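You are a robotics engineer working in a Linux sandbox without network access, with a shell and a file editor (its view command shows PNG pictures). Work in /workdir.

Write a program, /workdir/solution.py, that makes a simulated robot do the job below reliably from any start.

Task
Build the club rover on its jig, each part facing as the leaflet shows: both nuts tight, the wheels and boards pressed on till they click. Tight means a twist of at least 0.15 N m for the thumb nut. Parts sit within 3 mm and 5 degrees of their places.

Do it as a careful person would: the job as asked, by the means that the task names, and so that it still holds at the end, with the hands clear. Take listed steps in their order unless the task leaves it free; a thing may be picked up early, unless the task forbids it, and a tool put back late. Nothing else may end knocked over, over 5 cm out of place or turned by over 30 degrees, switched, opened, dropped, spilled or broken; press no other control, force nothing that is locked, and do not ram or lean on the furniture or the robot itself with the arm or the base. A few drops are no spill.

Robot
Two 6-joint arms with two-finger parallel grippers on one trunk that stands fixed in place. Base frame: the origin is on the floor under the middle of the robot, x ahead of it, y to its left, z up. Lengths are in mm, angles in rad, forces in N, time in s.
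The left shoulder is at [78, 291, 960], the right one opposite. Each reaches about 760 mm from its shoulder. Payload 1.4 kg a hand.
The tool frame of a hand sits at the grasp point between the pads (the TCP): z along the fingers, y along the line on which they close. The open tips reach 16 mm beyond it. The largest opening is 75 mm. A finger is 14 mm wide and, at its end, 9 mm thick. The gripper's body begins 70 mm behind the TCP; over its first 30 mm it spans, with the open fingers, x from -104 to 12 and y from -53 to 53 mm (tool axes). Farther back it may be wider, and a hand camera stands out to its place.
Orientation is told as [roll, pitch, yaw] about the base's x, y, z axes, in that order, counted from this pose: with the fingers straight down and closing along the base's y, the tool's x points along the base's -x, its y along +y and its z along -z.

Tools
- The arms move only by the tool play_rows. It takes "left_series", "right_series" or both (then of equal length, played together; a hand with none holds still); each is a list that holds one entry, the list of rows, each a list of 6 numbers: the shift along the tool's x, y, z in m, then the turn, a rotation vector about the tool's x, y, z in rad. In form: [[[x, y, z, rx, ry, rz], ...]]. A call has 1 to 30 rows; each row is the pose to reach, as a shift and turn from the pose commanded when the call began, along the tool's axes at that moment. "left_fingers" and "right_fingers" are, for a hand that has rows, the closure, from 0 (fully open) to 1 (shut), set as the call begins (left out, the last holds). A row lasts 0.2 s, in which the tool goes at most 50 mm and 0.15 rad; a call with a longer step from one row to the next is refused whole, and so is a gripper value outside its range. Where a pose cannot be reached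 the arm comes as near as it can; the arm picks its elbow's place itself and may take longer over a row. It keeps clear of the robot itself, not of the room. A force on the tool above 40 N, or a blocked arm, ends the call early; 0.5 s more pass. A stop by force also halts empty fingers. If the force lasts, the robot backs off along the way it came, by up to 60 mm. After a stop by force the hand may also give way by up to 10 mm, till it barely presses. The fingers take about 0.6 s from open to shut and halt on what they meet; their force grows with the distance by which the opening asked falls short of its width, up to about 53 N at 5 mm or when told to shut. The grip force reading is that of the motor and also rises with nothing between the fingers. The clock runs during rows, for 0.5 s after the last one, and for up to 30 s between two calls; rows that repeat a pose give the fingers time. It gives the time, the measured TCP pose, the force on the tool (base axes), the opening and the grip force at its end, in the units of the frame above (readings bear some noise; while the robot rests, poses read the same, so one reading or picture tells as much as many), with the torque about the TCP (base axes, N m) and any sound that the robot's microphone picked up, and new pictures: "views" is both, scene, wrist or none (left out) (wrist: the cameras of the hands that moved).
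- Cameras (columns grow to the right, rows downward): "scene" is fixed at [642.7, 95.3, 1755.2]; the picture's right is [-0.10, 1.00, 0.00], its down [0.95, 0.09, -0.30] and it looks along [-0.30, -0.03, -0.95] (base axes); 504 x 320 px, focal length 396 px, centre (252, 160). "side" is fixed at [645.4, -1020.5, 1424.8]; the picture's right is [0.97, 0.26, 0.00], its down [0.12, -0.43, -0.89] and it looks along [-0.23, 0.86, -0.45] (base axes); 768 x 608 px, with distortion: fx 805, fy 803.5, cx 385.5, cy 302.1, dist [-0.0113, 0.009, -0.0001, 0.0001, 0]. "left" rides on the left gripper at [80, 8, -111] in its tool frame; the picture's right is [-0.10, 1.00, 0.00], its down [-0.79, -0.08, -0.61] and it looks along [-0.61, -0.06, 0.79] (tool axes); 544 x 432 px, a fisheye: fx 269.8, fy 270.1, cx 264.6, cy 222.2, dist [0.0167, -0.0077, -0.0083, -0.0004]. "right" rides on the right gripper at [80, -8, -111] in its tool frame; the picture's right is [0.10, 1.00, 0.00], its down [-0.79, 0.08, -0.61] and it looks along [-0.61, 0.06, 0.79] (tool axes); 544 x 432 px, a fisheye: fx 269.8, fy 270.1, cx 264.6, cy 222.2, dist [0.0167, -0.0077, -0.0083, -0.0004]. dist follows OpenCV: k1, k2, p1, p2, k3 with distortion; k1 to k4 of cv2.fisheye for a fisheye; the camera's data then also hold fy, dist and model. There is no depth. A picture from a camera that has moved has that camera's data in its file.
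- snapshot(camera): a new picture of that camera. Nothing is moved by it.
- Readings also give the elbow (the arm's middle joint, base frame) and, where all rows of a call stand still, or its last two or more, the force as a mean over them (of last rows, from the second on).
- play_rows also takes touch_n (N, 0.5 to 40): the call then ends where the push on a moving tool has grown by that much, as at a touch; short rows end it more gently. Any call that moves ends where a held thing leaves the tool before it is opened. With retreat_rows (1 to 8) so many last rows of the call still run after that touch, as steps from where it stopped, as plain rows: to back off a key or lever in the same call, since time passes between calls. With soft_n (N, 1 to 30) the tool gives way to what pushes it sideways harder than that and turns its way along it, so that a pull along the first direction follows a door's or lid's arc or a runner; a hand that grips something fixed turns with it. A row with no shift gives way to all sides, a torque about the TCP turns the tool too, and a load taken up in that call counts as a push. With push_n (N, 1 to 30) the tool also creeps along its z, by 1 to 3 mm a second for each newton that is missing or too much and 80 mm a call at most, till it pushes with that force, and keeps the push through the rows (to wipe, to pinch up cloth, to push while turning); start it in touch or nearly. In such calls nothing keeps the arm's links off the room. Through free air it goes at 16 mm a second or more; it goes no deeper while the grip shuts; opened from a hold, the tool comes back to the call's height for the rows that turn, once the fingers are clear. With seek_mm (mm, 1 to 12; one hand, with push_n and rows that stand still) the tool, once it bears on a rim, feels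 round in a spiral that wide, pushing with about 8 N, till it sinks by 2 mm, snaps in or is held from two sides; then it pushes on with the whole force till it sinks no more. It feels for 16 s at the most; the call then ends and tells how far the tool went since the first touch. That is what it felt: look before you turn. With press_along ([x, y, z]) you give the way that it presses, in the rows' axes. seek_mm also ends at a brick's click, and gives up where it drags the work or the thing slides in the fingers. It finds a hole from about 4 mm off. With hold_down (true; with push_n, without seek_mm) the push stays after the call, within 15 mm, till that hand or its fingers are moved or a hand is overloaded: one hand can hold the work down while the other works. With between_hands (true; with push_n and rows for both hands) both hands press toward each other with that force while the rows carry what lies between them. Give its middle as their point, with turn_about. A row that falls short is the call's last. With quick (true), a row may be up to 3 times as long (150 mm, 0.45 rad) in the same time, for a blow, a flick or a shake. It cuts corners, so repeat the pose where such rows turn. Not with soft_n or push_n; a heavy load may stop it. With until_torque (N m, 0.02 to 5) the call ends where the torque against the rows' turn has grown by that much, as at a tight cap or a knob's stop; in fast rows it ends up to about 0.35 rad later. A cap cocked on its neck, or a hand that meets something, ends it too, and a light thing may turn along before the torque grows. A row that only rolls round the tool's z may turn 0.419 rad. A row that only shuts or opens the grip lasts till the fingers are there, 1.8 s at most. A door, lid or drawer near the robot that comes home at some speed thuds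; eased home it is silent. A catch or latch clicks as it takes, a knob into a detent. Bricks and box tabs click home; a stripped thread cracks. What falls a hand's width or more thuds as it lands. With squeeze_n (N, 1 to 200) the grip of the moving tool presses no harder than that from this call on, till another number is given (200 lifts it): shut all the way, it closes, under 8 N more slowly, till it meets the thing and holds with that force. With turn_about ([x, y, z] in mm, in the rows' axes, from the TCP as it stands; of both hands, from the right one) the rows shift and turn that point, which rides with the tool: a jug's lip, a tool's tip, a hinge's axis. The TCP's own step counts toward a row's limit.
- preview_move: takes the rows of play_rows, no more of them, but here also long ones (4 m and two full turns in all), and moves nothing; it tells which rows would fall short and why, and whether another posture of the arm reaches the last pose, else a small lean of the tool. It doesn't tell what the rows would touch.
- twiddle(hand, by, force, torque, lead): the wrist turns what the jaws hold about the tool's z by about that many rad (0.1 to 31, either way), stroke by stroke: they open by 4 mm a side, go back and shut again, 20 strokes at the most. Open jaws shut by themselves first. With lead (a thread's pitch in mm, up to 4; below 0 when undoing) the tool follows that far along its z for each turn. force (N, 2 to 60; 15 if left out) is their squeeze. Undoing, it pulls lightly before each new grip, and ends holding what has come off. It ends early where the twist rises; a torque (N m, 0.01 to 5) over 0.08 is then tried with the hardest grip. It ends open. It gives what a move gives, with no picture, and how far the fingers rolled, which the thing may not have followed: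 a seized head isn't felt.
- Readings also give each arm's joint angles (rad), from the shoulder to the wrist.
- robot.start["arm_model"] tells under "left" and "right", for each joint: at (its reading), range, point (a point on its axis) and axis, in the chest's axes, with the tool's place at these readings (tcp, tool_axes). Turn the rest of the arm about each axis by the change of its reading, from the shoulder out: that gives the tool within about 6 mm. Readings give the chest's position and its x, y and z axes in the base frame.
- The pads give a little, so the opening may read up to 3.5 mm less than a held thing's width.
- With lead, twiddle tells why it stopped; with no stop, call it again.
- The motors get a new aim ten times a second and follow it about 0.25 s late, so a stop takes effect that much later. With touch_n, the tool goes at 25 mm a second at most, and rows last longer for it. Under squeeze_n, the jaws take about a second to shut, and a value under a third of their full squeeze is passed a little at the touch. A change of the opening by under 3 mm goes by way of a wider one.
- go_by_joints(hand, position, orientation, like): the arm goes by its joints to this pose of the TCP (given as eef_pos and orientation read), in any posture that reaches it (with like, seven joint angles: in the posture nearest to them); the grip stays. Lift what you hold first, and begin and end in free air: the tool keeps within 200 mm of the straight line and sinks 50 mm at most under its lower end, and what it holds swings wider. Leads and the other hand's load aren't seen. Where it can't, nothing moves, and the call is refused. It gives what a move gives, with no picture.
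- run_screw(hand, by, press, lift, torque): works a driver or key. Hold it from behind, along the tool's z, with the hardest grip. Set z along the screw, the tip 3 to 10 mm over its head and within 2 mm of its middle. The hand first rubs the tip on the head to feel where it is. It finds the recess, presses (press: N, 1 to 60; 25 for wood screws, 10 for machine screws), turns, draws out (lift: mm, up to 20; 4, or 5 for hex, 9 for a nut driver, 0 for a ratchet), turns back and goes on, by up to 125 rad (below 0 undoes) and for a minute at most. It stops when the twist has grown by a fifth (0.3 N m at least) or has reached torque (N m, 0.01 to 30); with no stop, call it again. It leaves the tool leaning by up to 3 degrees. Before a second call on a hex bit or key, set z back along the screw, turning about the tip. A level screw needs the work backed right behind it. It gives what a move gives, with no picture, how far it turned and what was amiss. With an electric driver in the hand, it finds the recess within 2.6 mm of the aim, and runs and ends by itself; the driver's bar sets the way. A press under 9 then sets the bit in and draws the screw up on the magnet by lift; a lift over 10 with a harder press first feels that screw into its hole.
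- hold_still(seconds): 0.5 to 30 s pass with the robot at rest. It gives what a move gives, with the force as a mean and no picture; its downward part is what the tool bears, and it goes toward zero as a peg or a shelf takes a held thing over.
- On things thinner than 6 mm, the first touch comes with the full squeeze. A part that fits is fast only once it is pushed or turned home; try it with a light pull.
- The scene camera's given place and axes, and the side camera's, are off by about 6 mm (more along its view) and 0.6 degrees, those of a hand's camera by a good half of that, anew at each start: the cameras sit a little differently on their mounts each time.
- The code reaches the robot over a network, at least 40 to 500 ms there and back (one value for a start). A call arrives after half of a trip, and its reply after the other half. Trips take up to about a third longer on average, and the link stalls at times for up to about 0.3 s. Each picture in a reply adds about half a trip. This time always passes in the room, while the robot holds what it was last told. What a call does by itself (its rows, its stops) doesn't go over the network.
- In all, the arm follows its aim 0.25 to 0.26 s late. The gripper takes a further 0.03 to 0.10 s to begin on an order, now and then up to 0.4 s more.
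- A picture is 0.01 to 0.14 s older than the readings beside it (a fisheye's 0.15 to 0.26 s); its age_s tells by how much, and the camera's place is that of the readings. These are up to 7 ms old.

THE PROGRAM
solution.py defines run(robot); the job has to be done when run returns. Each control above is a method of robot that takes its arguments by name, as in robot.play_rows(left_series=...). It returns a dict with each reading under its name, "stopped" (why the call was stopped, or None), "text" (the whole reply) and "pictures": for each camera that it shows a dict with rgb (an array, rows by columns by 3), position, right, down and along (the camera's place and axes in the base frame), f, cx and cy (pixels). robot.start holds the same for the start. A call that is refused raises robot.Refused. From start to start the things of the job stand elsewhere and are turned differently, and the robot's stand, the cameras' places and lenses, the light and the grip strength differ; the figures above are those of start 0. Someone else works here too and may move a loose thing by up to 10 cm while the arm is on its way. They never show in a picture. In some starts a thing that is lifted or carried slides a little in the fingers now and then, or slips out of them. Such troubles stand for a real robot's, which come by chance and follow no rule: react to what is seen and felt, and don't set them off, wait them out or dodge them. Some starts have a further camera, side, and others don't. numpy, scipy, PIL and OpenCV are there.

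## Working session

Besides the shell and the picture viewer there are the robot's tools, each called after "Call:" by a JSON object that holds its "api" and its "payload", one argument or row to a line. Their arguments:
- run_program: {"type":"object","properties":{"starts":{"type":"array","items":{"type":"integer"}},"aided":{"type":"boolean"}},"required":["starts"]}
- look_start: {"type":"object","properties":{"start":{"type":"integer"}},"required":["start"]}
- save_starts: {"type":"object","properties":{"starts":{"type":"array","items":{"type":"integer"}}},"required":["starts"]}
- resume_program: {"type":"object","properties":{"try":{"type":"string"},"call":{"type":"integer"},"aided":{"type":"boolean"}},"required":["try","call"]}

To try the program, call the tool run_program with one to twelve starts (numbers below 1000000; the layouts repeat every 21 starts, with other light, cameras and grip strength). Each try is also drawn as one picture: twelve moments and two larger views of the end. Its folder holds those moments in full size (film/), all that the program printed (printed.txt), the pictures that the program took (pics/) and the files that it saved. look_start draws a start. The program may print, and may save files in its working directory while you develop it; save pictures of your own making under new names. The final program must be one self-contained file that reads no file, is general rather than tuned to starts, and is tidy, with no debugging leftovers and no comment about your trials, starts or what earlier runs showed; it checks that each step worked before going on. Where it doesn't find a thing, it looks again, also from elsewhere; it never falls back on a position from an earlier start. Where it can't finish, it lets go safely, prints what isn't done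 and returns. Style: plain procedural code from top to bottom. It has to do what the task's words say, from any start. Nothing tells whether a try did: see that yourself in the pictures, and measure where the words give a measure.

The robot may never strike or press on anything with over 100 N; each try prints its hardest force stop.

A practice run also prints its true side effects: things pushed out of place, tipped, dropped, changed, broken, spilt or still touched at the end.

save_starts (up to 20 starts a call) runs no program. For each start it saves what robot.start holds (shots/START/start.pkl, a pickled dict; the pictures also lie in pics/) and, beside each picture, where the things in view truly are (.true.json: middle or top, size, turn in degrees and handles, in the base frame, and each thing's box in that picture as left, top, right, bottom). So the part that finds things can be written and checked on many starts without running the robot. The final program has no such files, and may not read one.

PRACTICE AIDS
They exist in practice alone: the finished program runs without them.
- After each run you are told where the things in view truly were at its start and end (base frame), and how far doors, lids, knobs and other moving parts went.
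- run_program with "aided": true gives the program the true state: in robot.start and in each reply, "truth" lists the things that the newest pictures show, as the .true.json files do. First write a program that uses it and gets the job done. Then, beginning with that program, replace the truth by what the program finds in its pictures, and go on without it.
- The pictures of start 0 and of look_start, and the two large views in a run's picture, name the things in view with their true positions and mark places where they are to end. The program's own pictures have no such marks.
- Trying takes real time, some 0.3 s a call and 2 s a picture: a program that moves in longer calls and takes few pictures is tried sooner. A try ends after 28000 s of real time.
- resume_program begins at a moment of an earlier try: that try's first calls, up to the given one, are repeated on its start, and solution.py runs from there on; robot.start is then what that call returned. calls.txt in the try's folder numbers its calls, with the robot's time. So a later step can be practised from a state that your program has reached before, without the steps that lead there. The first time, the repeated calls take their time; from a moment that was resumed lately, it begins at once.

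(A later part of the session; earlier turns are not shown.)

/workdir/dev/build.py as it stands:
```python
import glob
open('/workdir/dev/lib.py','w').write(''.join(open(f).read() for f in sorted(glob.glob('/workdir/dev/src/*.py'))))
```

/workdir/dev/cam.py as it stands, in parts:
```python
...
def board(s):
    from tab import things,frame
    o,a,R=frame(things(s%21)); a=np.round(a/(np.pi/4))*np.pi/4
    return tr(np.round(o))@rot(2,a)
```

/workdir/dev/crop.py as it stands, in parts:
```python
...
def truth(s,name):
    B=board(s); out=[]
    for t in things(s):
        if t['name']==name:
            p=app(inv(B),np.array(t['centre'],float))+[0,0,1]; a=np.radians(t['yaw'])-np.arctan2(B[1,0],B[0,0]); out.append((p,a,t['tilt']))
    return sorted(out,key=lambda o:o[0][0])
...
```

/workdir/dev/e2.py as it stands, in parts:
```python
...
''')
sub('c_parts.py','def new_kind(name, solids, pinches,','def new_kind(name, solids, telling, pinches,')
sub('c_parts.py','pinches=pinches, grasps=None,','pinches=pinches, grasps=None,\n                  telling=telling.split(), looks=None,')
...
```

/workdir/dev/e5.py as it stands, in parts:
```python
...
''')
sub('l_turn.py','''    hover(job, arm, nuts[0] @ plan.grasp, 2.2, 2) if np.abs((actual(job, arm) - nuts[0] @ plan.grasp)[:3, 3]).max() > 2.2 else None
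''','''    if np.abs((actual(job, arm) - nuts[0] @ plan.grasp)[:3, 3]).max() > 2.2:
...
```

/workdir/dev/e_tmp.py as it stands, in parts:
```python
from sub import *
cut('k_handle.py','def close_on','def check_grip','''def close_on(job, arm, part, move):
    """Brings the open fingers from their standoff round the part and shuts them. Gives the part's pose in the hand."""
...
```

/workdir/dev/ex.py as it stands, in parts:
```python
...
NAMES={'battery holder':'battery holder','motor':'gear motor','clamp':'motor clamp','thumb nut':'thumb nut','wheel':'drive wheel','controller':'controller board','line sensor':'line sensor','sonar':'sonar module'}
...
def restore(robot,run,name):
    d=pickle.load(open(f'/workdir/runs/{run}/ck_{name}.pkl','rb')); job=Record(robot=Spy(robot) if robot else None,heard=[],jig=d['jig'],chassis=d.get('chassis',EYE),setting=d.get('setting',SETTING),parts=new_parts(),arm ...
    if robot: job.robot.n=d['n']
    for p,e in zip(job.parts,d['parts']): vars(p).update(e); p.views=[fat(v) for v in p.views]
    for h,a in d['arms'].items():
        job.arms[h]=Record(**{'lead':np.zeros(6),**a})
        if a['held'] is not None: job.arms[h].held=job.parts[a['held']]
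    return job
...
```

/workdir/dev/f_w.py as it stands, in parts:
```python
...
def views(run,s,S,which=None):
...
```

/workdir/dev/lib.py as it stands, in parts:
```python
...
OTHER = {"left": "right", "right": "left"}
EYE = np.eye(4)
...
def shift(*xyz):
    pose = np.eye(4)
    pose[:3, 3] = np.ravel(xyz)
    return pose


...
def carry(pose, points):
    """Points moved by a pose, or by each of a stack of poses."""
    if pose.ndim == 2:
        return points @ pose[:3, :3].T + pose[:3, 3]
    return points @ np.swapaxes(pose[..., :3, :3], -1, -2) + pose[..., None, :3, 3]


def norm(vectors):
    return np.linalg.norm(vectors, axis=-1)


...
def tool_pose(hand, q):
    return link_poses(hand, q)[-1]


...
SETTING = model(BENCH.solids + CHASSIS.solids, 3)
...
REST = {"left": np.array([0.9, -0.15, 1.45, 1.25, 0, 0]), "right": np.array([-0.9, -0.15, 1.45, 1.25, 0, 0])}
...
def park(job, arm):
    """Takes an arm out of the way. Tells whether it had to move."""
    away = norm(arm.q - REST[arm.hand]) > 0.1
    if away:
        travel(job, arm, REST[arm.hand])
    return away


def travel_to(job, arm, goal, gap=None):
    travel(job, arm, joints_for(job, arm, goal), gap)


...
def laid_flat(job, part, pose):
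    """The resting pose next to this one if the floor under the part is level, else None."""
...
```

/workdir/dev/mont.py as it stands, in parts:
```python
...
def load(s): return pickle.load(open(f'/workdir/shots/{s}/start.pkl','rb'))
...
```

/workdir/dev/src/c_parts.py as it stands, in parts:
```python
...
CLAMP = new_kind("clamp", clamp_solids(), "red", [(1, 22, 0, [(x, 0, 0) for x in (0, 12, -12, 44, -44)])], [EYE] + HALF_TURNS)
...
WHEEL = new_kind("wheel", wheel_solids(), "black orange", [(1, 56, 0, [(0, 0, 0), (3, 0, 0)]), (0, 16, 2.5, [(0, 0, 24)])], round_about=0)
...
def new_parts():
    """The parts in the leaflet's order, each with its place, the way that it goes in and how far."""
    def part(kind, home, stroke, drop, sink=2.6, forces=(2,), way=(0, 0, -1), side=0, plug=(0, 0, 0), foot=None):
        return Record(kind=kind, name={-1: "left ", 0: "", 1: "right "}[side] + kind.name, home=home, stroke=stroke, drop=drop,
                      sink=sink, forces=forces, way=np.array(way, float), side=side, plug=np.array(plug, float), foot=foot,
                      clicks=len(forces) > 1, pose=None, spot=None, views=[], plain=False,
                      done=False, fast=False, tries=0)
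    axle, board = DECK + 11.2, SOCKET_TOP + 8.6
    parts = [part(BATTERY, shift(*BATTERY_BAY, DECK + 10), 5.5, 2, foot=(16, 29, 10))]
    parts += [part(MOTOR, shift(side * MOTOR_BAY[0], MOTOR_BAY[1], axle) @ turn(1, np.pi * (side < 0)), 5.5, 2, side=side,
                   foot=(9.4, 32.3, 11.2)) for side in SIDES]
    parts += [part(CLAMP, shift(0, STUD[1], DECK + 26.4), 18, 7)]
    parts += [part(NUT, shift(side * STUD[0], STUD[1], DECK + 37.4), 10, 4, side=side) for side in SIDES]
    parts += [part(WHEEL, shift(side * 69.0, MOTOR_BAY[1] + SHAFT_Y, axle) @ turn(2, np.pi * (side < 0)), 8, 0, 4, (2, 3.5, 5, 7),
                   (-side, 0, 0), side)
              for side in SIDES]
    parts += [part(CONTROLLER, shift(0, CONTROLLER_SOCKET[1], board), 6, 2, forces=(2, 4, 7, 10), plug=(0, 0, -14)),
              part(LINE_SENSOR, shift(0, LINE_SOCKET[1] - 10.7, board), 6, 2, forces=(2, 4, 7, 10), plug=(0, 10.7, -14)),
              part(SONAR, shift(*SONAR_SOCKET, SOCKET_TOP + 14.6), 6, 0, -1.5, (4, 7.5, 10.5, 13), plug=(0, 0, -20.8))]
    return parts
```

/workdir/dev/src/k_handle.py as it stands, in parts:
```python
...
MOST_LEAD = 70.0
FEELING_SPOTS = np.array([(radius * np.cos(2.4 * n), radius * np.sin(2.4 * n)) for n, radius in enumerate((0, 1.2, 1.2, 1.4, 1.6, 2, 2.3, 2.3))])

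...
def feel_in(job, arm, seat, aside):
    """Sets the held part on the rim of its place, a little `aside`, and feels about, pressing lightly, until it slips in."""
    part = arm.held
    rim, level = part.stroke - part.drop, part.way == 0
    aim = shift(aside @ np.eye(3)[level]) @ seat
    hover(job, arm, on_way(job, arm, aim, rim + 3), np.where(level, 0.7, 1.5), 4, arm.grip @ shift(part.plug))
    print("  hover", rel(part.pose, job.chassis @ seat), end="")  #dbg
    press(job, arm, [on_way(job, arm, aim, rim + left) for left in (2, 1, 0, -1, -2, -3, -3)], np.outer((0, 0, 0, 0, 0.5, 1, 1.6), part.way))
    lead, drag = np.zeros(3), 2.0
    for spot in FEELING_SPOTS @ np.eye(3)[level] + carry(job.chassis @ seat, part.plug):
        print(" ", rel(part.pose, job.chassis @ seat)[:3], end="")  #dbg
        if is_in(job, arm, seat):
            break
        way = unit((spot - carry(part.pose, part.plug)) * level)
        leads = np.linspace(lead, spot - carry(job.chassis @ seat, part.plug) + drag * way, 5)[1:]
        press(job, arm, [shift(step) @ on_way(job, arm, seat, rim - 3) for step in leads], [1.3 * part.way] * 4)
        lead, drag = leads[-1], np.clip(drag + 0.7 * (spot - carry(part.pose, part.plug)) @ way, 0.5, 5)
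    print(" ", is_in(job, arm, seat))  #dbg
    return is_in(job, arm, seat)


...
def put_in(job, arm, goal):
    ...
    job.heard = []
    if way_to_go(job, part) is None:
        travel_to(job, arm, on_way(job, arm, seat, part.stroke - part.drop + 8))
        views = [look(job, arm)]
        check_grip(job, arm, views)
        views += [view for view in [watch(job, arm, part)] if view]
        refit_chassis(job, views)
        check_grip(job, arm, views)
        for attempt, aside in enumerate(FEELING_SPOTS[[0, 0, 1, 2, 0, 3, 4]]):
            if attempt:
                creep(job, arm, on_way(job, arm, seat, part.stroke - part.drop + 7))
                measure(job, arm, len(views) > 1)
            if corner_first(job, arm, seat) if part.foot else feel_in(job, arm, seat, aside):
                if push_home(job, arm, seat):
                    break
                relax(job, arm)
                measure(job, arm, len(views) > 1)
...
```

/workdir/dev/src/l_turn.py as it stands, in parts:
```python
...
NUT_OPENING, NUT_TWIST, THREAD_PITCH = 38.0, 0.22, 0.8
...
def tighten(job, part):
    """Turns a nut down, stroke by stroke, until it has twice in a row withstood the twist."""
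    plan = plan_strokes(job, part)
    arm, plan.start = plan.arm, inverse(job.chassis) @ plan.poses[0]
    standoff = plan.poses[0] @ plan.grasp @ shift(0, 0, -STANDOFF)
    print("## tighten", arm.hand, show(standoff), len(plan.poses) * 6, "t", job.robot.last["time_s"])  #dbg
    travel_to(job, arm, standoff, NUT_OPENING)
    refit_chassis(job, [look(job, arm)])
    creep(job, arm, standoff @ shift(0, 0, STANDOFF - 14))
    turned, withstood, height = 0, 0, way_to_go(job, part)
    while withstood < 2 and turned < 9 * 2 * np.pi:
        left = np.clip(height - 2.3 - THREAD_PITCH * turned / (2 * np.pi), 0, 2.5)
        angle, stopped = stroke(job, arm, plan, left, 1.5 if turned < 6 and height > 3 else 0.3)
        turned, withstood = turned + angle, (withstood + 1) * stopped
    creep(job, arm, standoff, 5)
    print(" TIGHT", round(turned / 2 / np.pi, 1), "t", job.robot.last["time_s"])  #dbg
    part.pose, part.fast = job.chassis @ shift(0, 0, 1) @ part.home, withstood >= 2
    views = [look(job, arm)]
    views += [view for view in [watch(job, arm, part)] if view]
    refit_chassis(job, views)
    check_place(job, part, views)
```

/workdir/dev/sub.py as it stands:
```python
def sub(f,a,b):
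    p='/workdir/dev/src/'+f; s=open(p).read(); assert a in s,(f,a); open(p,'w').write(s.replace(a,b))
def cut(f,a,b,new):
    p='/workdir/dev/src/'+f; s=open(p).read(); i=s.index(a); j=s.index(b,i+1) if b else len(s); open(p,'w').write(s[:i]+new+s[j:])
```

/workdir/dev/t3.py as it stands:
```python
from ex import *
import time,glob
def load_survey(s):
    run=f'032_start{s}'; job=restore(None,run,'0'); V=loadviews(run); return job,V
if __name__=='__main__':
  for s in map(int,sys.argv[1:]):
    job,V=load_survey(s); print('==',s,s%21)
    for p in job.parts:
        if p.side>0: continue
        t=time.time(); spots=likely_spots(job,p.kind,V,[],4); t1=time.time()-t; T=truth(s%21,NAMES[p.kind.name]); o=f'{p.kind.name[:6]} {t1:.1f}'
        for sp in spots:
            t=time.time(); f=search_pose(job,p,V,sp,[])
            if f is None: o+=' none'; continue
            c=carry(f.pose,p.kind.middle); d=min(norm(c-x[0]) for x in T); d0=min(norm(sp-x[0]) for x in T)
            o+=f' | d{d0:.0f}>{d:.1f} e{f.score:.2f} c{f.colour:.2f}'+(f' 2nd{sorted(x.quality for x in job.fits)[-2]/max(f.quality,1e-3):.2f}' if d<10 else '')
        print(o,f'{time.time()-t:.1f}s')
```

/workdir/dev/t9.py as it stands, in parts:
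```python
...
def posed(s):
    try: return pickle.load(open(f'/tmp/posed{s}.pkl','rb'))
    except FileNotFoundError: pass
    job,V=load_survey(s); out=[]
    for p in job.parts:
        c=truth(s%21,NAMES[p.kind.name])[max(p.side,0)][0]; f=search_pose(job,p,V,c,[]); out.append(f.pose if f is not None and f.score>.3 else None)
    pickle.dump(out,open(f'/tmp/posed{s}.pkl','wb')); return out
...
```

View /workdir/runs/038_start12/film.png

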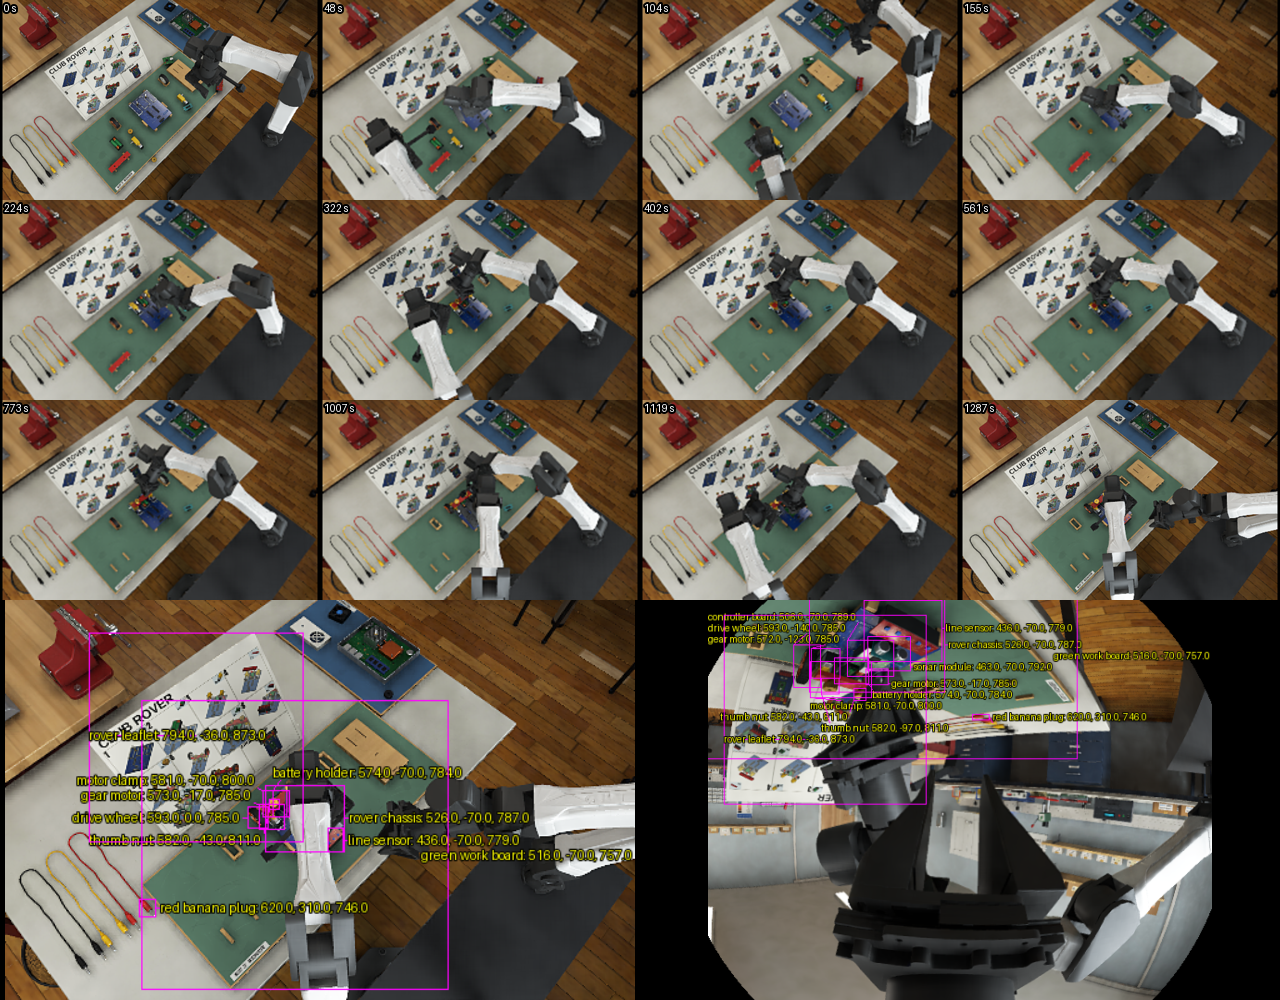

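```bash
cd /workdir/runs; sed -E "s/>> [0-9]+ \['stops so far: [0-9]+'\]//g; s/>> [0-9]+ \[[^]]*torque[^]]*\]//g" 038_start12/log.txt | cut -c1-330
```

```text
CKPT 0 28 t 56.8
## battery holder left 32.0 cX t45@92 cX t45@90 2.8 t 56.8
 refit 0.64 [0.68 0.61] [-0.1  0.1 -0.1  0.   0.  -0. ] close [0.9 1.6 1.7] gap 30.9 32.0
 grip 0.58 75 [-0.4 -0.1  0.4 -0.   0.2  0. ]
 watch 370 0.4 [-0.8  0.3 -0.5] grip 0.55 206 [-0.9 -0.   0.6  0.2 -0.2  0.2]
  hover [ 1 -1] [-0.1 -0.2 -1.5] level [ 1.6 -2.1 -1. ] end [-0.1 -0.9 -1.6  0.6  1.5 -0.2] True
  push 2.0 [-0.5 -0.4 -1.6]
 END 0.55 [0.1 1.  0.4] chassis [-0.1  0.1  0.2] []
CKPT 1 52 t 128.1
## left motor right 18.8 cX t30@90 cX t30@90 2.4 t 128.1
 refit 0.56 [0.58 1.49] [-0.2  0.  -0.4  0.   0.   0.2] close [-0.8  0.   0.3] gap 17.7 18.8
 grip 0.49 120 [-2.  -0.8  0.6  0.6 -0.3  1.6]
 watch 370 0.1 [ 0.8  0.3 -0.5] grip 0.52 326 [-0.4  0.1  0.6 -0.3  0.1  0.3]
  hover [1 1] [-0.9 -1.3 -2.3] level [ 1.7 -1.5 -1.9] end [ 0.6 -1.8 -2.1 -0.4  0.8  0.1] True
  push 2.0 [-0.1 -2.2 -1.4]
 END 0.61 [-0.5  1.4  1.2] chassis [0.  0.1 0. ] []
CKPT 2 77 t 178.9
## right motor right 18.8 cX t50@90 cX t50@90 2.9 t 178.9
 refit 0.6 [0.45 0.5 ] [ 0.1  0.1  0.1 -0.   0.   0.2] close [ 0.6 -0.3  0.5] gap 17.6 18.8
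 grip 0.43 63 [ 0.7 -0.1  0.5  0.5 -0.2  0. ]
 watch 370 0.1 [ 0.8  0.2 -0.5] grip 0.53 230 [ 0.2  0.3  0.5 -0.   0.3 -0.6]
  hover [1 1] [ 0.5 -1.5 -3.2] level [ 1.5 -0.6 -2. ] end [ 0.3 -1.8 -2.3 -0.6  0.8  0.5] True
  push 2.0 [ 0.5 -2.  -2.3]
 END 0.62 [-0.4  0.8  0.7] chassis [ 0.1 -0.2 -0.1] []
CKPT 3 99 t 216.1
## clamp right 22 cY t45@-177 cY t45@180 2.5 t 216.1
 refit 0.53 [0.57 1.29] [-0.   0.1  0.3  1.2 -0.5 -0.1] close [-0.2 -0.5 -0.6] gap 20.6 22
 grip 0.47 74 [-0.4  0.1  0.7  0.2 -0.4 -0.3]
 watch 310 0.0 [ 0.8  0.2 -0.5] grip 0.49 167 [-0.2 -1.3  1.1  0.1 -0.  -0.5]
  hover [-1.1  1.8 20.5  0.5  0.4  0.2]  [ 0.2 -1.1  2.8]  True
  push 2.0 [ 0.  -1.1 -6.5]
 END 0.63 [-0.7  0.3  0.8] chassis [ 0.3  0.2 -0. ] []
CKPT 4 122 t 262.3
 closely left thumb nut [-148. -177.  749.] [0.58 1.75 1.22]
## left thumb nut right 22.7 cX t35@107 cX t25@120 3.5 t 275.7
 refit 0.53 [0.65 2.64] [-0.5 -0.3 -0.8 -1.8  1.7  0.5] close [-0.3 -0.4  0.7] gap 21.7 22.7
 grip 0.74 67 [-0.6  0.2 -0.2 -0.   6.3  0. ]
 watch 370 0.5 [ 0.7  0.4 -0.5] grip 0.66 117 [-0.2 -0.4  0.3  0.3  1.3 -0.1]
  hover [-0.5  0.2  7.7 -0.   0.   0. ]  [ 0.6 -1.6  1.9]  True
  push 2.0 [-0.6 -1.7  1.1]
 END 0.71 [4.4 0.4 1.3] chassis [ 0.4  0.  -0. ] []
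## tighten right cY t40@174 120 t 315.4
 [114 0.12 g21.5 z-0.3] >> 156 ['right hand out of reach, approached as far as the arm can: row 1 (row 1: the arm would meet the other arm; short by 10.0 mm and 0.035 rad)'] the right arm was stopped: right hand out of reach, approached as far as the arm can: row 1 (row 1: the arm would meet the other arm; short by 10.0 mm and 0
 >> 159 ['right hand out of reach, approached as far as the arm can: row 2 (row 2: the arm would meet the other arm; short by 6.0 mm and 0.0 rad)']  >> 160 ['right hand out of reach, approached as far as the arm can: row 1 (row 1: the arm would meet the other arm; short by 6.0 mm and 0.0 rad)']  closely left thumb nut [-27.  56.
## tighten right cY t45@174 126 t 351.5
 [120 0.10 g21.5 z-3.3]   [38 -0.04 g21.1 z-3.1 STOP] [120 0.15 g21.5 z-1.3] [120 0.09 g21.2 z-0.1] [120 0.10 g21.5 z-0.1] [120 0.09 g21.1 z-0.5] [120 0.10 g21.1 z-0.3] [120 0.12 g21.5 z-0.0] [120 0.10 g21.0 z0.8] [120 0.11 g21.2 z-1.1] [120 0.10 g21.3 z-1.0] [120 0.07 g21.2 z-0.6] [120 0.12 g21.1 z-1.0] [120 0.13 g21.1 z-0.8] [
 watch 310 0.0 [ 0.5  0.7 -0.5] END 0.59 [-0.3  0.4  0.3] chassis [-0.3 -0.   0.6] []
CKPT 5 235 t 569.5
 closely right thumb nut [-137.  -12.  757.] [0.7  2.77 1.42]
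## right thumb nut right 22.7 cX t30@128 cX t30@106 1.8 t 583.1
 refit 0.75 [0.78 2.69] [ 0.1  0.1 -0.1  0.  -0.   2.4] close [0.7 0.3 1. ] gap 21.3 22.7
 grip 0.72 70 [ 1.1  0.3  0.4 -0.1  2.7  0.2]
 watch 310 0.5 [ 0.7  0.4 -0.5] grip 0.63 117 [ 0.2  0.3 -0.5 -0.1  0.4  0.1]
  hover [ 0.1 -0.6  9.5 -0.1  0.2 -0.1]  [ 1.2 -1.9  4.2]  [ 0.6 -1.7  3.3]  True
  push 2.0 [-0.9 -1.7  1.8]
 END 0.75 [4.5 0.6 1.4] chassis [-0.1 -0.1 -0.1] []
## tighten right cY t45@180 138 t 624.5
 >> 272 ['right hand out of reach, approached as far as the arm can: row 16 (row 16: the arm would meet the other arm; short by 2.0 mm and 0.175 rad)'] the right arm was stopped: right hand out of reach, approached as far as the arm can: row 16 (row 16: the arm would meet the other arm; short by 2.0 mm and 0.175 rad); trying aga
 >> 275 ['right hand out of reach, approached as far as the arm can: row 2 (row 2: the arm would meet the other arm; short by 6.0 mm and 0.0 rad)']  >> 276 ['right hand out of reach, approached as far as the arm can: row 1 (row 1: the arm would meet the other arm; short by 6.0 mm and 0.0 rad)']  closely right thumb nut [ 27.  55
## tighten right cY t50@180 138 t 658.6
 >> 288 ['right hand out of reach, approached as far as the arm can: row 15 (row 15: the arm would meet the other arm; short by 2.0 mm and 0.157 rad)'] the right arm was stopped: right hand out of reach, approached as far as the arm can: row 15 (row 15: the arm would meet the other arm; short by 2.0 mm and 0.157 rad); trying aga
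 >> 292 ['right hand out of reach, approached as far as the arm can: row 1 (row 1: the arm would meet the other arm; short by 4.0 mm and 0.0 rad)']  >> 293 ['right hand out of reach, approached as far as the arm can: row 1 (row 1: the arm would meet the other arm; short by 6.0 mm and 0.0 rad)']  closely right thumb nut [ 28.  56
## tighten right cY t45@180 138 t 693.7
 [132 0.06 g21.8 z-1.1] [132 0.06 g21.4 z-0.9] [132 0.07 g21.3 z-0.3] [132 0.12 g21.6 z-0.8] [132 0.08 g21.4 z0.7] [132 0.11 g21.4 z-0.6] [132 0.05 g21.4 z0.4] [132 0.07 g21.3 z-0.0] [132 0.10 g21.5 z0.6] [132 0.09 g21.2 z-0.8] [132 0.13 g21.3 z0.1] [132 0.06 g21.4 z-0.6] [132 0.11 g21.3 z0.1] [132 0.09 g21.6 z-0.5]   [132 0.09 
 watch 310 0.0 [ 0.5  0.7 -0.5] END 0.59 [-0.4  0.3  1.9] chassis [-0.2  0.2  0.4] []
CKPT 6 357 t 899.2
## left wheel left 56 cY t21@8 cY t25@36 2.9 t 899.2
 refit 0.78 [0.82 1.41] [-0.4  0.4 -0.   2.6  0.  -0.1] close [ 0.1 -0.3 -1.7] gap 54.7 56
 grip 0.73 190 [ 0.2 -0.2  0.8  0.  -0.7  0.4]
 watch 310 0.1 [-0.8  0.1 -0.5] grip 0.68 355 [1.1 0.4 0.3 0.4 0.  0.1]
  hover [-10.8   0.1  -0.9   0.1   0.1  -0. ]  [-5.2  1.2  3.1]  [-5.2  1.3  2.4]  [-5.2  0.9  2.9]  [-5.1  0.2  2.6]  [-5.3  0.6  2.4]  [-5.2  0.5  2.2]  [-5.3  1.4  1.2]  [-5.4 -3.6  6.1]  False
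 grip 0.69 362 [-1.2 -0.4 -0.1  0.7  0.1  0.3]
  hover [-10.6   0.1   1.2   0.   -0.2   0. ]  [-1.8 -1.9 -0.7]  True
 >> 393 ['heard: snap']   push 2.0 [ 1.5 -1.4 -0.2] snap
 END 0.78 [0.8 0.8 1.6] chassis [-0.   0.1 -0.3] ['snap']
CKPT 7 399 t 965.6
## right wheel right 56 cY t8@87 cY t15@89 1.4 t 965.6
 refit 0.78 [0.78 2.24] [-0.2 -0.   0.   0.9  0.2  0.2] close [ 0.9 -0.  -1.2] gap 54.3 56
 grip 0.64 211 [-0.8  0.3 -0.2 -0.1  0.3 -0.4]
 watch 370 0.1 [ 0.3  0.8 -0.5] grip 0.65 336 [ 1.5 -0.9  0.7  0.2  0.  -0.1]
  hover [11.3 -0.5 -1.6 -0.1  0.  -0.3]  [ 4.1 -0.3  2.1]  [ 4.3 -0.2  1.2]  [ 1.4 -0.3  0.6]  True
  push 2.0 [-2.2 -0.4  2.9]  push 3.5 [-3.9  0.2  3.6] >> 423 ['heard: snap']   push 5.0 [-5.1  0.1  3.5] snap
 END 0.79 [1.3 0.6 1.3] chassis [-0.3 -0.2 -0. ] ['snap']
CKPT 8 429 t 1021.4
## controller right 52.0 cX t30@59 cY t30@-180 2.4 t 1021.4
 refit 0.51 [0.55 1.64] [-0.1  0.  -0.1  0.   0.  -0.2] close [-0.4  0.4 -0. ] gap 50.7 52.0
 grip 0.5 215 [ 0.4  0.4  4.   1.9  1.2 -0.9]
 watch 310 0.0 [ 0.9 -0.  -0.5] grip 0.5 514 [-0.7 -1.5  0.5  0.5  0.1 -0.2]
  hover [ 0.2  0.1  6.   0.1 -0.2  0.1]  [-0.6 -0.5  3.5]  [0.1 0.2 4.2]  [-1.4  0.1  3.9]  [-0.1  0.5  4.3]  [1.  1.  3.5]  [-2.3  0.1  4.3]  [0.5 0.9 4.1]  [-1.5  2.5  3.7]  False
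 grip 0.49 505 [ 0.5  1.6 -0.2 -0.3 -0.1 -0.3]
  hover [ 0.1  0.8  7.9  0.   0.  -0.2]  [0.5 0.2 4.1]  [-0.9  0.8  4.2]  [1.4 1.9 4. ]  [0.4 1.6 4. ]  [1.1 2.3 4.3]  [-1.8  0.9  4.5]  [1.5 1.9 4. ]  [-2.4  2.2  4.5]  False
 grip 0.49 504 [ 0.1 -0.  -0.2  0.4 -0.1  0.3]
  hover [-0.7  0.9  7.3 -0.1 -0.1  0.1]  [0.6 2.  4. ]  [-0.7  1.1  4. ]  [-1.4  0.9  4.4]  [0.3 1.5 4.1]  [1.  1.9 4.3]  [-1.8  0.6  4.3]  [1.4 1.8 4.6]  [-3.   2.1  4. ]  False
 grip 0.48 504 [-0.1  0.   0.1 -0.2 -0.1 -0.3]
  hover [ 0.2 -1.   6.9 -0.3  0.   0.2]  [ 0.7 -0.9  0.3]  True
 >> 488 ['heard: snap']   push 2.0 [ 0.1 -2.  -1.9] snap
 END 0.61 [0.5 0.2 0.3] chassis [-0.4  0.3 -0.1] ['snap']
CKPT 9 494 t 1133.8
 closely line sensor [ 338. -149.  764.] [0.61 2.43 2.61]
## line sensor right 28.7 cY t5@36 cY t5@-179 0.9 t 1142.0
 refit 0.62 [0.68 2.17] [ 0.1 -0.1  0.1 -0.1  0.   0.1] close [-0.4  0.1  0.9] gap 27.8 28.7
 grip 0.58 104 [-1.5  0.1 -1.1  0.  -0.7  0.6]
 watch 370 0.1 [ 0.8  0.2 -0.5] grip 0.6 346 [-1.  -1.3  1.   0.6  0.3 -0.1]
  hover [ 0.3  0.   6.5 -0.  -0.1 -0. ]  [ 0.5  0.1 -1. ]  True
 >> 513 ['heard: snap']   push 2.0 [ 0.5  0.1 -2.3] snap
 END 0.62 [0.5 0.2 0.4] chassis [-0.1  0.9 -0.1] ['snap']
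CKPT 10 519 t 1187.4
## sonar right 21.0 cY t25@165 cX t70@87 7.6 t 1187.4
 refit 0.42 [0.33 2.61] [-0.4 -0.8  0.4 -0.  -0.  -0.3] close [-0.5  0.9  0.4] gap 19.6 21.0
## over to 13.4 cY t33@-15 cY t25@-0
 grip 0.45 192 [ 4.2  0.6  3.1 -0.2  1.2 -0.3]
 offered 0.41 92 [-0.5 -1.2 -2.7  0.3  0.1  0.2]
 offered 0.38 84 [-0.6 -0.1 -0.3  0.6 -0.1 -0.5]
 close [0.1 0.3 0.4] gap 11.5 13.4
 grip 0.47 129 [-0.3 -0.5  0.1  0.3 -0.1 -0.4]
 grip 0.46 128 [ 0.1 -0.1 -0.6  0.1 -0.2  0.3]
 watch 310 0.0 [-0.4  0.8 -0.5] grip 0.42 435 [ 0.1  0.9 -0.4 -0.   0.9  0.2]
  hover [-0.4  0.3  7.4  0.1  0.   0.1]  [0.4 0.2 5.8]  True
  push 4.0 [ 0.4 -0.4  3.4]  push 7.5 [-1.7  0.3  0.7] >> 555 ['heard: snap']   push 10.5 [-1.2 -0.1 -2.2] snap
 END 0.5 [-0.5  0.3  0.4] chassis [-0.7  0.9  0.1] ['snap']
CKPT 11 561 t 1285.7
DONE [('battery ', np.True_), ('left mot', np.True_), ('right mo', np.True_), ('clamp', np.True_), ('left thu', np.True_), ('right th', np.True_), ('left whe', True), ('right wh', True), ('controll', True), ('line sen', True), ('sonar', True)] t 1285.7
```

```bash
cd /workdir/runs; for r in 038_start12 038_start7; do grep TIGHT $r/log.txt | sed -E "s/>> [0-9]+ \['stops so far: [0-9]+'\]//g" | rev | cut -c1-900 | rev; done; sed -E "s/>> [0-9]+ \['stops so far: [0-9]+'\]//g; s/>> [0-9]+ \[[^]]*torque[^]]*\]//g" 038_start7/log.txt | grep -v "^ grip\|^ refit\|^ watch\|CKPT\|TIGHT" | cut -c1-200
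```

```text
 find sonar [200. 100. 760.] [0.4  0.75 1.  ]
 closely sonar [200. 100. 760.] [0.42 1.55 1.38]
 find right thumb nut [-332. -152.  760.] [0.4  0.74 1.02]
 find right thumb nut [-156.  -76.  760.] [0.29 0.19 1.6 ]
 find right thumb nut [156. -80. 760.] [0.33 0.19 4.38]
 closely right thumb nut [-332. -152.  760.] [0.62 1.93 1.2 ]
## battery holder left 57.5 cX t0@-99 cY t0@0 1.4 t 110.6
  hover [-1  1] [-0.1 -0.5 -2.4] level [-1.8  2.  -1.8] end [-0.1  0.6 -2.4 -0.5 -0.8  0.2] True
  push 2.0 [ 0.2  0.9 -1.8]
 END 0.63 [0.6 0.8 1. ] chassis [-0.1 -0.1 -0. ] []
## left motor left 18.8 cX t15@90 cX t15@90 2.1 t 161.1
  hover [-1  1] [-0.2  0.9  0.4] level [-1.2  0.3 -3.3] end [ 0.1 -0.2 -3.6 -0.2 -0.4 -0.3] True
  push 2.0 [-0.  -0.4 -3.2]
 END 0.56 [-1.5  0.6  3.6] chassis [-0.1 -0.  -0. ] []
## right motor left 18.8 cX t15@91 cX t15@90 2.1 t 198.6
  hover [1 1] [ 0.6 -0.7  0.3] level [-0.6  0.5 -1.9] end [-1.1 -0.3 -2.9  0.2  0.4  0.1] True
  push 2.0 [-1.7 -1.  -2.9]
 END 0.52 [-0.6  0.8  1.5] chassis [-0.2  0.1 -0. ] []
## clamp left 22 cY t0@80 cY t0@69 0.8 t 243.7
  hover [-0.6 -0.1 13.7 -0.2  0.5 -0. ]  [-1.3 -0.9  4.7]  True
  push 2.0 [-1.8 -1.3 -6.3]
 END 0.59 [-1.   1.5  0.9] chassis [-0.2 -0.  -0.1] []
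 closely left thumb nut [-329. -152.  757.] [0.66 2.17 1.42]
## left thumb nut left 22.7 cY t0@24 cY t0@15 1.1 t 290.0
  hover [ 0.1 -0.2  7.  -0.2 -0.2 -0.3]  [-0.3  0.2  1.2]  True
  push 2.0 [-0.5 -0.6 -0.6]
 END 0.57 [4.  0.2 1.9] chassis [-0.4 -0.7  0.2] []
## tighten left cX t15@131 144 t 337.8
 closely right thumb nut [-183.  126.  758.] [0.67 2.24 1.21]
## right thumb nut left 22.7 cX t15@120 cX t15@60 1.5 t 536.6
  hover [ 0.2 -0.7  7.3 -0.1  0.  -0.1]  [ 0.8 -0.7  4.3]  [-1.2  0.2  4.9]  [-0.2 -0.   4.3]  [ 1.  -0.3  1.4]  True
  push 2.0 [ 0.7 -0.5  0.5]
 END 0.58 [4.  0.2 3.1] chassis [-0.2 -0.3  0.1] []
## tighten left cX t15@119 144 t 590.1
## left wheel left 56 cY t7@127 cY t5@178 1.2 t 772.3
  hover [-12.2   0.7   0.7  -0.1   0.    0.1]  [-0.3  0.4 -1.1]  True
 >> 318 ['heard: snap']   push 2.0 [ 2.5  1.4 -0.2] snap
 END 0.77 [1.5 1.4 2.8] chassis [ 0.3  0.  -0.4] ['snap']
## right wheel right 56 cY t41@175 cY t40@180 2.0 t 809.2
  hover [10.8  0.1  0.4 -0.1  0.1 -0.2]  [4.6 2.6 5.1]  [5.1 2.4 2.9]  [5.1 0.6 1.4]  [ 3.7  0.  -0.2]  True
  push 2.0 [-1.9  0.7  0.3] >> 345 ['heard: snap']   push 3.5 [-4.   0.3  0.7] snap
 END 0.65 [1.  1.  0.4] chassis [ 0.2  0.1 -0.6] ['snap']
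## controller right 43.9 cX t36@110 cY t31@150 6.6 t 858.5
 closely controller [ 132. -101.  773.] [0.46 1.39 5.01]
## controller left 43.9 cY t0@-100 cX t0@7 1.2 t 897.2
  hover [ 0.3 -0.4  8.4  0.   0.1 -0. ]  [-0.3 -0.9  0.5]  True
  push 2.0 [-0.  -0.6  0.2]  push 4.0 [-0.1 -0.4 -0.5]  push 7.0 [-0.5 -0.2 -1. ]  push 10.0 [-0.5 -0.2 -1.6]
 END 0.58 [1.5 0.2 1. ] chassis [-0.3 -0.1 -0.2] []
## controller left 43.9 cX t5@77 cX t5@87 1.2 t 949.1
  push 2.0 [ 0.1 -0.5 -1. ] >> 405 ['heard: snap']   push 4.0 [ 0.1 -0.8 -1.9] snap
 END 0.64 [1.5 0.8 0.6] chassis [-0.3 -0.1 -0.2] ['snap']
## line sensor left 28.7 cY t0@-17 cY t0@12 1.0 t 969.4
  hover [ 0.4  0.7  6.8  0.1  0.2 -0.2] >> 427 ['heard: snap']   [0.6 0.1 0.4]  True

 END 0.58 [1.7 0.3 1.3] chassis [-0.3 -0.2 -0.2] ['snap']
## sonar right 21.0 cY t35@171 cZ t65@164 7.4 t 1016.6
## over to 13.4 cZ t46@26 cY t20@-0
 offered 0.46 96 [ 1.  -3.2 -0.  -1.2  1.1  0.9]
 offered 0.45 90 [-0.8  4.  -0.8 -1.1  0.2  0.5]
 close [0.8 1.  0.4] gap 11.8 13.4
  hover [-0.2 -0.3  8.7 -0.2  0.  -0.1]  [ 0.1 -0.9  5.2]  True
  push 4.0 [ 0.1 -0.8  3.1]  push 7.5 [-0.3 -0.7  0.8] >> 470 ['heard: snap']   push 10.5 [-1.2 -1.4 -2. ] snap
 END 0.38 [-0.3  0.6  1.2] chassis [-0.3 -0.2 -0.1] ['snap']
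DONE [('battery ', np.True_), ('left mot', np.True_), ('right mo', np.True_), ('clamp', np.True_), ('left thu', np.True_), ('right th', np.True_), ('left whe', True), ('right wh', True), ('controll', bash: rev: command not found
bash: rev: command not found
bash: rev: command not found
bash: rev: command not found
```

```bash
cd /workdir/runs; python3 - <<'E'
import re
for r in ('038_start12','038_start7'):
    for l in open(r+'/log.txt'):
        if 'TIGHT' in l:
            l=re.sub(r">> \d+ \['stops so far: \d+'\]","",l); print(r,l[-760:])
E
```

```text
038_start12 ew by the amount asked; the commanded pose is now the measured one']  [38 -0.04 g21.1 z-3.1 STOP] [120 0.15 g21.5 z-1.3] [120 0.09 g21.2 z-0.1] [120 0.10 g21.5 z-0.1] [120 0.09 g21.1 z-0.5] [120 0.10 g21.1 z-0.3] [120 0.12 g21.5 z-0.0] [120 0.10 g21.0 z0.8] [120 0.11 g21.2 z-1.1] [120 0.10 g21.3 z-1.0] [120 0.07 g21.2 z-0.6] [120 0.12 g21.1 z-1.0] [120 0.13 g21.1 z-0.8] [120 0.14 g21.3 z0.8] [120 0.09 g21.1 z0.5] [120 0.19 g21.5 z-1.7] >> 227 ['stopped in row 16 (right hand): the torque grew by the amount asked; the commanded pose is now the measured one']  [120 -0.04 g21.0 z1.3 STOP] >> 230 ['stopped in row 2 (right hand): the torque grew by the amount asked; the commanded pose is now the measured one']  [0 -0.09 g21.2 z-3.4 STOP] TIGHT 5.8 t 564.3

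038_start12  [132 0.06 g21.8 z-1.1] [132 0.06 g21.4 z-0.9] [132 0.07 g21.3 z-0.3] [132 0.12 g21.6 z-0.8] [132 0.08 g21.4 z0.7] [132 0.11 g21.4 z-0.6] [132 0.05 g21.4 z0.4] [132 0.07 g21.3 z-0.0] [132 0.10 g21.5 z0.6] [132 0.09 g21.2 z-0.8] [132 0.13 g21.3 z0.1] [132 0.06 g21.4 z-0.6] [132 0.11 g21.3 z0.1] [132 0.09 g21.6 z-0.5] >> 349 ['stopped in row 18 (right hand): the torque grew by the amount asked; the commanded pose is now the measured one']  [132 0.09 g21.0 z-0.9 STOP] >> 352 ['stopped in row 3 (right hand): the torque grew by the amount asked; the commanded pose is now the measured one']  [7 -0.10 g21.2 z-0.4 STOP] TIGHT 5.5 t 894.0

038_start7  [138 0.10 g21.4 z-0.7] [138 0.09 g21.4 z-0.7] [138 0.18 g21.6 z0.6] [138 0.12 g21.1 z-0.7] [138 0.11 g21.8 z-1.3] [138 0.09 g21.2 z-0.3] [138 0.07 g21.6 z-0.4] [138 0.07 g21.2 z-0.7] [138 0.15 g21.4 z-0.8] [138 0.07 g21.6 z0.1] [138 0.13 g21.1 z-0.4] [138 0.09 g21.6 z-1.0] [138 0.08 g21.3 z-0.6] [138 0.03 g21.3 z-0.5] [138 0.12 g21.5 z0.3] >> 200 ['stopped in row 17 (left hand): the torque grew by the amount asked; the commanded pose is now the measured one']  [123 -0.08 g21.0 z0.2 STOP] >> 203 ['stopped in row 3 (left hand): the torque grew by the amount asked; the commanded pose is now the measured one']  [8 -0.12 g21.1 z-0.6 STOP] TIGHT 6.1 t 524.5

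038_start7  [138 0.07 g21.5 z1.5] [138 0.11 g21.0 z-1.0] [138 0.07 g21.7 z-1.7] [138 0.14 g21.1 z-1.6] [138 0.13 g21.5 z0.0] [138 0.09 g21.2 z-1.0] [138 0.02 g21.2 z-0.4] [138 0.14 g21.7 z-0.8] [138 0.10 g21.0 z-1.5] [138 0.01 g21.5 z0.5] [138 0.13 g21.1 z-0.4] [138 0.08 g21.5 z-0.7] [138 0.12 g21.3 z0.5] [138 0.07 g21.4 z-0.1] [138 0.12 g21.5 z-0.1] >> 293 ['stopped in row 17 (left hand): the torque grew by the amount asked; the commanded pose is now the measured one']  [123 -0.04 g21.2 z-0.1 STOP] >> 296 ['stopped in row 3 (left hand): the torque grew by the amount asked; the commanded pose is now the measured one']  [8 -0.08 g20.8 z-0.7 STOP] TIGHT 6.1 t 770.1
```

```bash
cd /workdir/dev; cat t9.py; cat t10.py | head -30; ls /workdir/runs/032_start105 /workdir/runs/034_start15 /workdir/runs/033_start108; ls /workdir/dev; sed -n 1,200p src/a_geom.py | grep -n "^def \|^[A-Z_, ]* = " | cut -c1-150
```

```text
from t3 import *
import lib
def posed(s):
    try: return pickle.load(open(f'/tmp/posed{s}.pkl','rb'))
    except FileNotFoundError: pass
    job,V=load_survey(s); out=[]
    for p in job.parts:
        c=truth(s%21,NAMES[p.kind.name])[max(p.side,0)][0]; f=search_pose(job,p,V,c,[]); out.append(f.pose if f is not None and f.score>.3 else None)
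    pickle.dump(out,open(f'/tmp/posed{s}.pkl','wb')); return out
def desc(m):
    if m.goal is None: return f'LOOSE {m.arm.hand[0].upper()}{m.width:.0f}/{m.true.width:.0f} {show(m.start@m.grasp)} {apart(m.grasp,m.true.grasp)[1]:.0f}deg'
    o=f'{m.arm.hand[0].upper()}{m.width:.0f} {show(m.start@m.grasp)}>{show(m.goal@m.grasp)}'
    return o+(' OVER '+desc(m.taker) if getattr(m,'taker',None) else '' if m.final else ' LAY')
if __name__=='__main__':
  ks=eval(sys.argv[1])
  for s in map(int,sys.argv[2:]):
    job=restore(None,f'032_start{s}','0'); P=posed(s)
    for p,T in zip(job.parts,P): p.pose=T
    for p in job.parts:
        if p.pose is not None: F=laid_flat(job,p,p.pose); p.pose=p.pose if F is None else F
    for k,p in enumerate(job.parts):
        if k in ks and p.pose is not None:
            t=time.time()
            try:
                m=plan_move(job,p)
                if m is None: a,T,w,_=plan_pull(job,p); print(s%21,p.name,'PULL',a.hand,show(T),w.round(),p.pose[:3,3].round(),f'{time.time()-t:.0f}s')
                elif m.cost>4 or m.goal is None: print(s%21,p.name,f'{m.cost:.1f}',desc(m),f'{time.time()-t:.0f}s')
            except Trouble as e: print(s%21,e,p.pose[:3,3].round(),p.pose[2,:3].round(2),f'{time.time()-t:.0f}s')
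        p.pose=p.home
from t9 import *
def diag(job,p,poses,slack=5,lift=(0,0,25)):
    maps=height_map(job,[p]); G=grasps_for(p.kind)
    for arm in job.arms.values():
        tools=(poses[:,None]@G.poses).reshape(-1,4,4); W=np.tile(G.widths,len(poses)); ok=tools[:,2,2]<-.3
        tools,W=tools[ok],W[ok]
        room=np.min([solve(job,arm,t)[1] for t in (tools,shift(lift)@tools,tools@shift(0,0,-35))],0)
        body=np.zeros(len(W)); fing=body.copy()
        for w in np.unique(W):
            (b,_,_,_),(f,_,_,_)=hand_hull(w,slack); m=W==w; body[m]=clearance(maps[1],tools[m],b); fing[m]=clearance(maps[0],tools[m],f)
        good=(room>.035)&(body>3)&(fing>1); m=np.minimum(np.minimum((room-.035)*100,body-3),(fing-1)*3); i=m.argmax()
        print('  ',arm.hand,'ok',good.sum(),{float(w):int(good[W==w].sum()) for w in np.unique(W[good])},'best',W[i],show(tools[i]),f'room{room[i]:.2f} body{body[i]:.1f} fing{fing[i]:.1f}')
if __name__=='__main__':
  k=int(sys.argv[1])
  for s in map(int,sys.argv[2:]):
    job=restore(None,f'032_start{s}','0'); P=posed(s)
    for j,(p,T) in enumerate(zip(job.parts,P)): p.pose=T if j>=k else p.home
    p=job.parts[k]; print(s%21,p.pose[:3,3].round(),p.pose[:3,0].round(2),p.pose[2,:3].round(2),'base',(job.jig@p.pose)[:2,3].round())
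    diag(job,p,p.pose@p.kind.turns); diag(job,p,p.home@p.kind.turns,2,(0,0,14))
/workdir/runs/032_start105:
calls.txt
ck_0.pkl
film.png
printed.txt
solution.py
views.pkl

/workdir/runs/033_start108:
calls.txt
film.png
printed.txt
solution.py

/workdir/runs/034_start15:
calls.txt
film.png
printed.txt
solution.py
views.pkl
W.pkl
__pycache__
ba.pkl
ba.py
ba2.pkl
ba2.py
build.py
c2.py
cam.py
ch.pkl
crop.py
dv.py
e1.py
e2.py
e3.py
e4.py
e5.py
e6.py
e_tmp.py
ex.py
f_ch.py
f_g.py
f_g2.py
f_g3.py
f_k.py
f_m.py
f_p.py
f_w.py
f_w2.py
kin.py
lib.py
mfit.py
mont.py
o1.py
o2.py
src
sub.py
t1.py
t10.py
t11.py
t12.py
t13.py
t14.py
t15.py
t16.py
t17.py
t18.py
t2.py
t3.py
t4.py
t5.py
t6.py
t7.py
t8.py
t9.py
t_cal.py
t_cal2.py
t_dir.py
t_jig.py
t_m.py
t_reach.py
t_x.py
tab.py
tr.py
tri.py
vis.py
vw.py
xp.py
16:HANDS = ("left", "right")
17:OTHER = {"left": "right", "right": "left"}
18:EYE = np.eye(4)
19:UP = np.array([0, 0, 1.0])
28:def shift(*xyz):
34:def turn(axis, angle):
46:def pose_of(axes, place):
52:def inverse(pose):
60:def from_step(step):
65:def to_step(pose):
69:def carry(pose, points):
76:def norm(vectors):
80:def unit(vector):
84:def apart(a, b):
92:ARM_FOOT = {"left": np.array([60.0, 300, 960]), "right": np.array([60.0, -300, 960])}
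93:SHOULDER, UPPER_ARM, FOREARM, WRIST, HAND = 20.0, 264.0, (245.0, 0, 60.0), 74.0, (44.0, 0, 166.3)
94:JOINT_LOW = np.array([-2.5, -1.535, 0.035, -1.535, -1.535, -2.059])
95:JOINT_HIGH = np.array([2.5, 2.059, 3.054, 1.535, 1.535, 2.059])
96:FINGERS_DOWN = np.diag([-1.0, 1, -1])
99:def link_poses(hand, q):
108:def tool_pose(hand, q):
112:def joint_angles(hand, tool):
133:def read_pose(reply, hand):
138:def pointing(place, heading, tilt=0.0):
145:def camera_pose(picture):
150:def project(view, points):
163:def rays(view, pixels):
175:def in_picture(view, pixels):
180:def sample(image, pixels):
185:def pixel_grid(view, pitch):
191:def new_view(picture, pose):
```

```bash
cd /workdir/dev; export OMP_NUM_THREADS=1 OPENBLAS_NUM_THREADS=1; python3 - <<'E'
from sub import *
sub('l_turn.py','''    travel_to(job, arm, standoff, NUT_OPENING)
''','''    park(job, job.arms[OTHER[arm.hand]])
    travel_to(job, arm, standoff, NUT_OPENING)
''')
sub('k_handle.py','''for spot in FEELING_SPOTS @ np.eye(3)[level]''','''for spot in FEELING_SPOTS[:5] @ np.eye(3)[level]''')
sub('k_handle.py','''FEELING_SPOTS[[0, 0, 1, 2, 0, 3, 4]]''','''FEELING_SPOTS[[0, 0, 1, 2, 3, 0, 4, 5]]''')
sub('k_handle.py','''(0, 1.2, 1.2, 1.4, 1.6, 2, 2.3, 2.3)''','''(0, 1.2, 1.2, 1.4, 1.6, 1.8)''')
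sub('c_parts.py','side * 69.0','side * 70.0')
sub('c_parts.py','8, 0, 4, (2, 3.5, 5, 7)','7, 0, 4, (2, 3.5, 5, 7)')
E
python3 build.py; cat t3.py | head -20; cat > mkposes.py <<'E'
from t9 import *
import glob
OUT={}
def nominal(s):
    job=restore(None,'038_start7','0'); job.jig=board(s); job.chassis=EYE; job.setting=SETTING
    for a in job.arms.values(): a.errors=a.errors*0; a.q=REST[a.hand].copy(); a.aim=tool_pose(a.hand,a.q)
    for p in job.parts: p.views=[]
    return job
if __name__=='__main__':
  for s in range(21):
    if glob.glob(f'/workdir/runs/032_start{105+s}'): P=posed(105+s)
    else:
        V=pickle.load(open(f'/workdir/runs/034_start{s}/views.pkl','rb')); P=[None]*11
        for k in range(11):
            c=truth(s,NAMES[new_parts()[k].kind.name])[max(new_parts()[k].side,0)][0]
            for v in V:
                T=v.parts[k][1]
                if T is not None and norm(carry(T,new_parts()[k].kind.middle)-c)<5: P[k]=T
    job=nominal(s); out=[]; line=''
    for p in job.parts: p.pose=None
    for p,T in zip(job.parts,P):
        c,_,tilt=truth(s,NAMES[p.kind.name])[max(p.side,0)][0:3]
        if T is None: line+=f' {p.name}:MISSING'; out.append(None); continue
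        d=c-carry(T,p.kind.middle); T=shift(d[0],d[1],0)@T; F=laid_flat(job,p,T)
        if F is not None: T=F
        else: T=shift(0,0,d[2]-0.3)@T
        t=np.degrees(np.arccos(abs(T[2,2])))
        if F is None and p.kind not in (WHEEL,CLAMP) or norm(d)>3: line+=f' {p.name}:{"flat" if F is not None else "lean"} d{norm(d):.0f} t{t:.0f}/{tilt}'
        out.append(T)
    OUT[s]=out; print(s,line,flush=True)
  pickle.dump(OUT,open('poses.pkl','wb'))
E
time python3 mkposes.py
```

```text
from ex import *
import time,glob
def load_survey(s):
    run=f'032_start{s}'; job=restore(None,run,'0'); V=loadviews(run); return job,V
if __name__=='__main__':
  for s in map(int,sys.argv[1:]):
    job,V=load_survey(s); print('==',s,s%21)
    for p in job.parts:
        if p.side>0: continue
        t=time.time(); spots=likely_spots(job,p.kind,V,[],4); t1=time.time()-t; T=truth(s%21,NAMES[p.kind.name]); o=f'{p.kind.name[:6]} {t1:.1f}'
        for sp in spots:
            t=time.time(); f=search_pose(job,p,V,sp,[])
            if f is None: o+=' none'; continue
            c=carry(f.pose,p.kind.middle); d=min(norm(c-x[0]) for x in T); d0=min(norm(sp-x[0]) for x in T)
            o+=f' | d{d0:.0f}>{d:.1f} e{f.score:.2f} c{f.colour:.2f}'+(f' 2nd{sorted(x.quality for x in job.fits)[-2]/max(f.quality,1e-3):.2f}' if d<10 else '')
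        print(o,f'{time.time()-t:.1f}s')
0  clamp:lean d3 t8/0 controller:lean d2 t18/16 line sensor:lean d3 t48/49
1  line sensor:MISSING sonar:lean d3 t87/90
2 
3  left thumb nut:lean d1 t41/0 right thumb nut:lean d12 t85/0 controller:MISSING sonar:lean d2 t70/97Traceback (most recent call last):
  File "/workdir/dev/mkposes.py", line 13, in <module>
    V=pickle.load(open(f'/workdir/runs/034_start{s}/views.pkl','rb')); P=[None]*11
                  ~~~~^^^^^^^^^^^^^^^^^^^^^^^^^^^^^^^^^^^^^^^^^^^^^^
FileNotFoundError: [Errno 2] No such file or directory: '/workdir/runs/034_start4/views.pkl'

real	0m5.798s
user	0m4.869s
sys	0m0.827s
```

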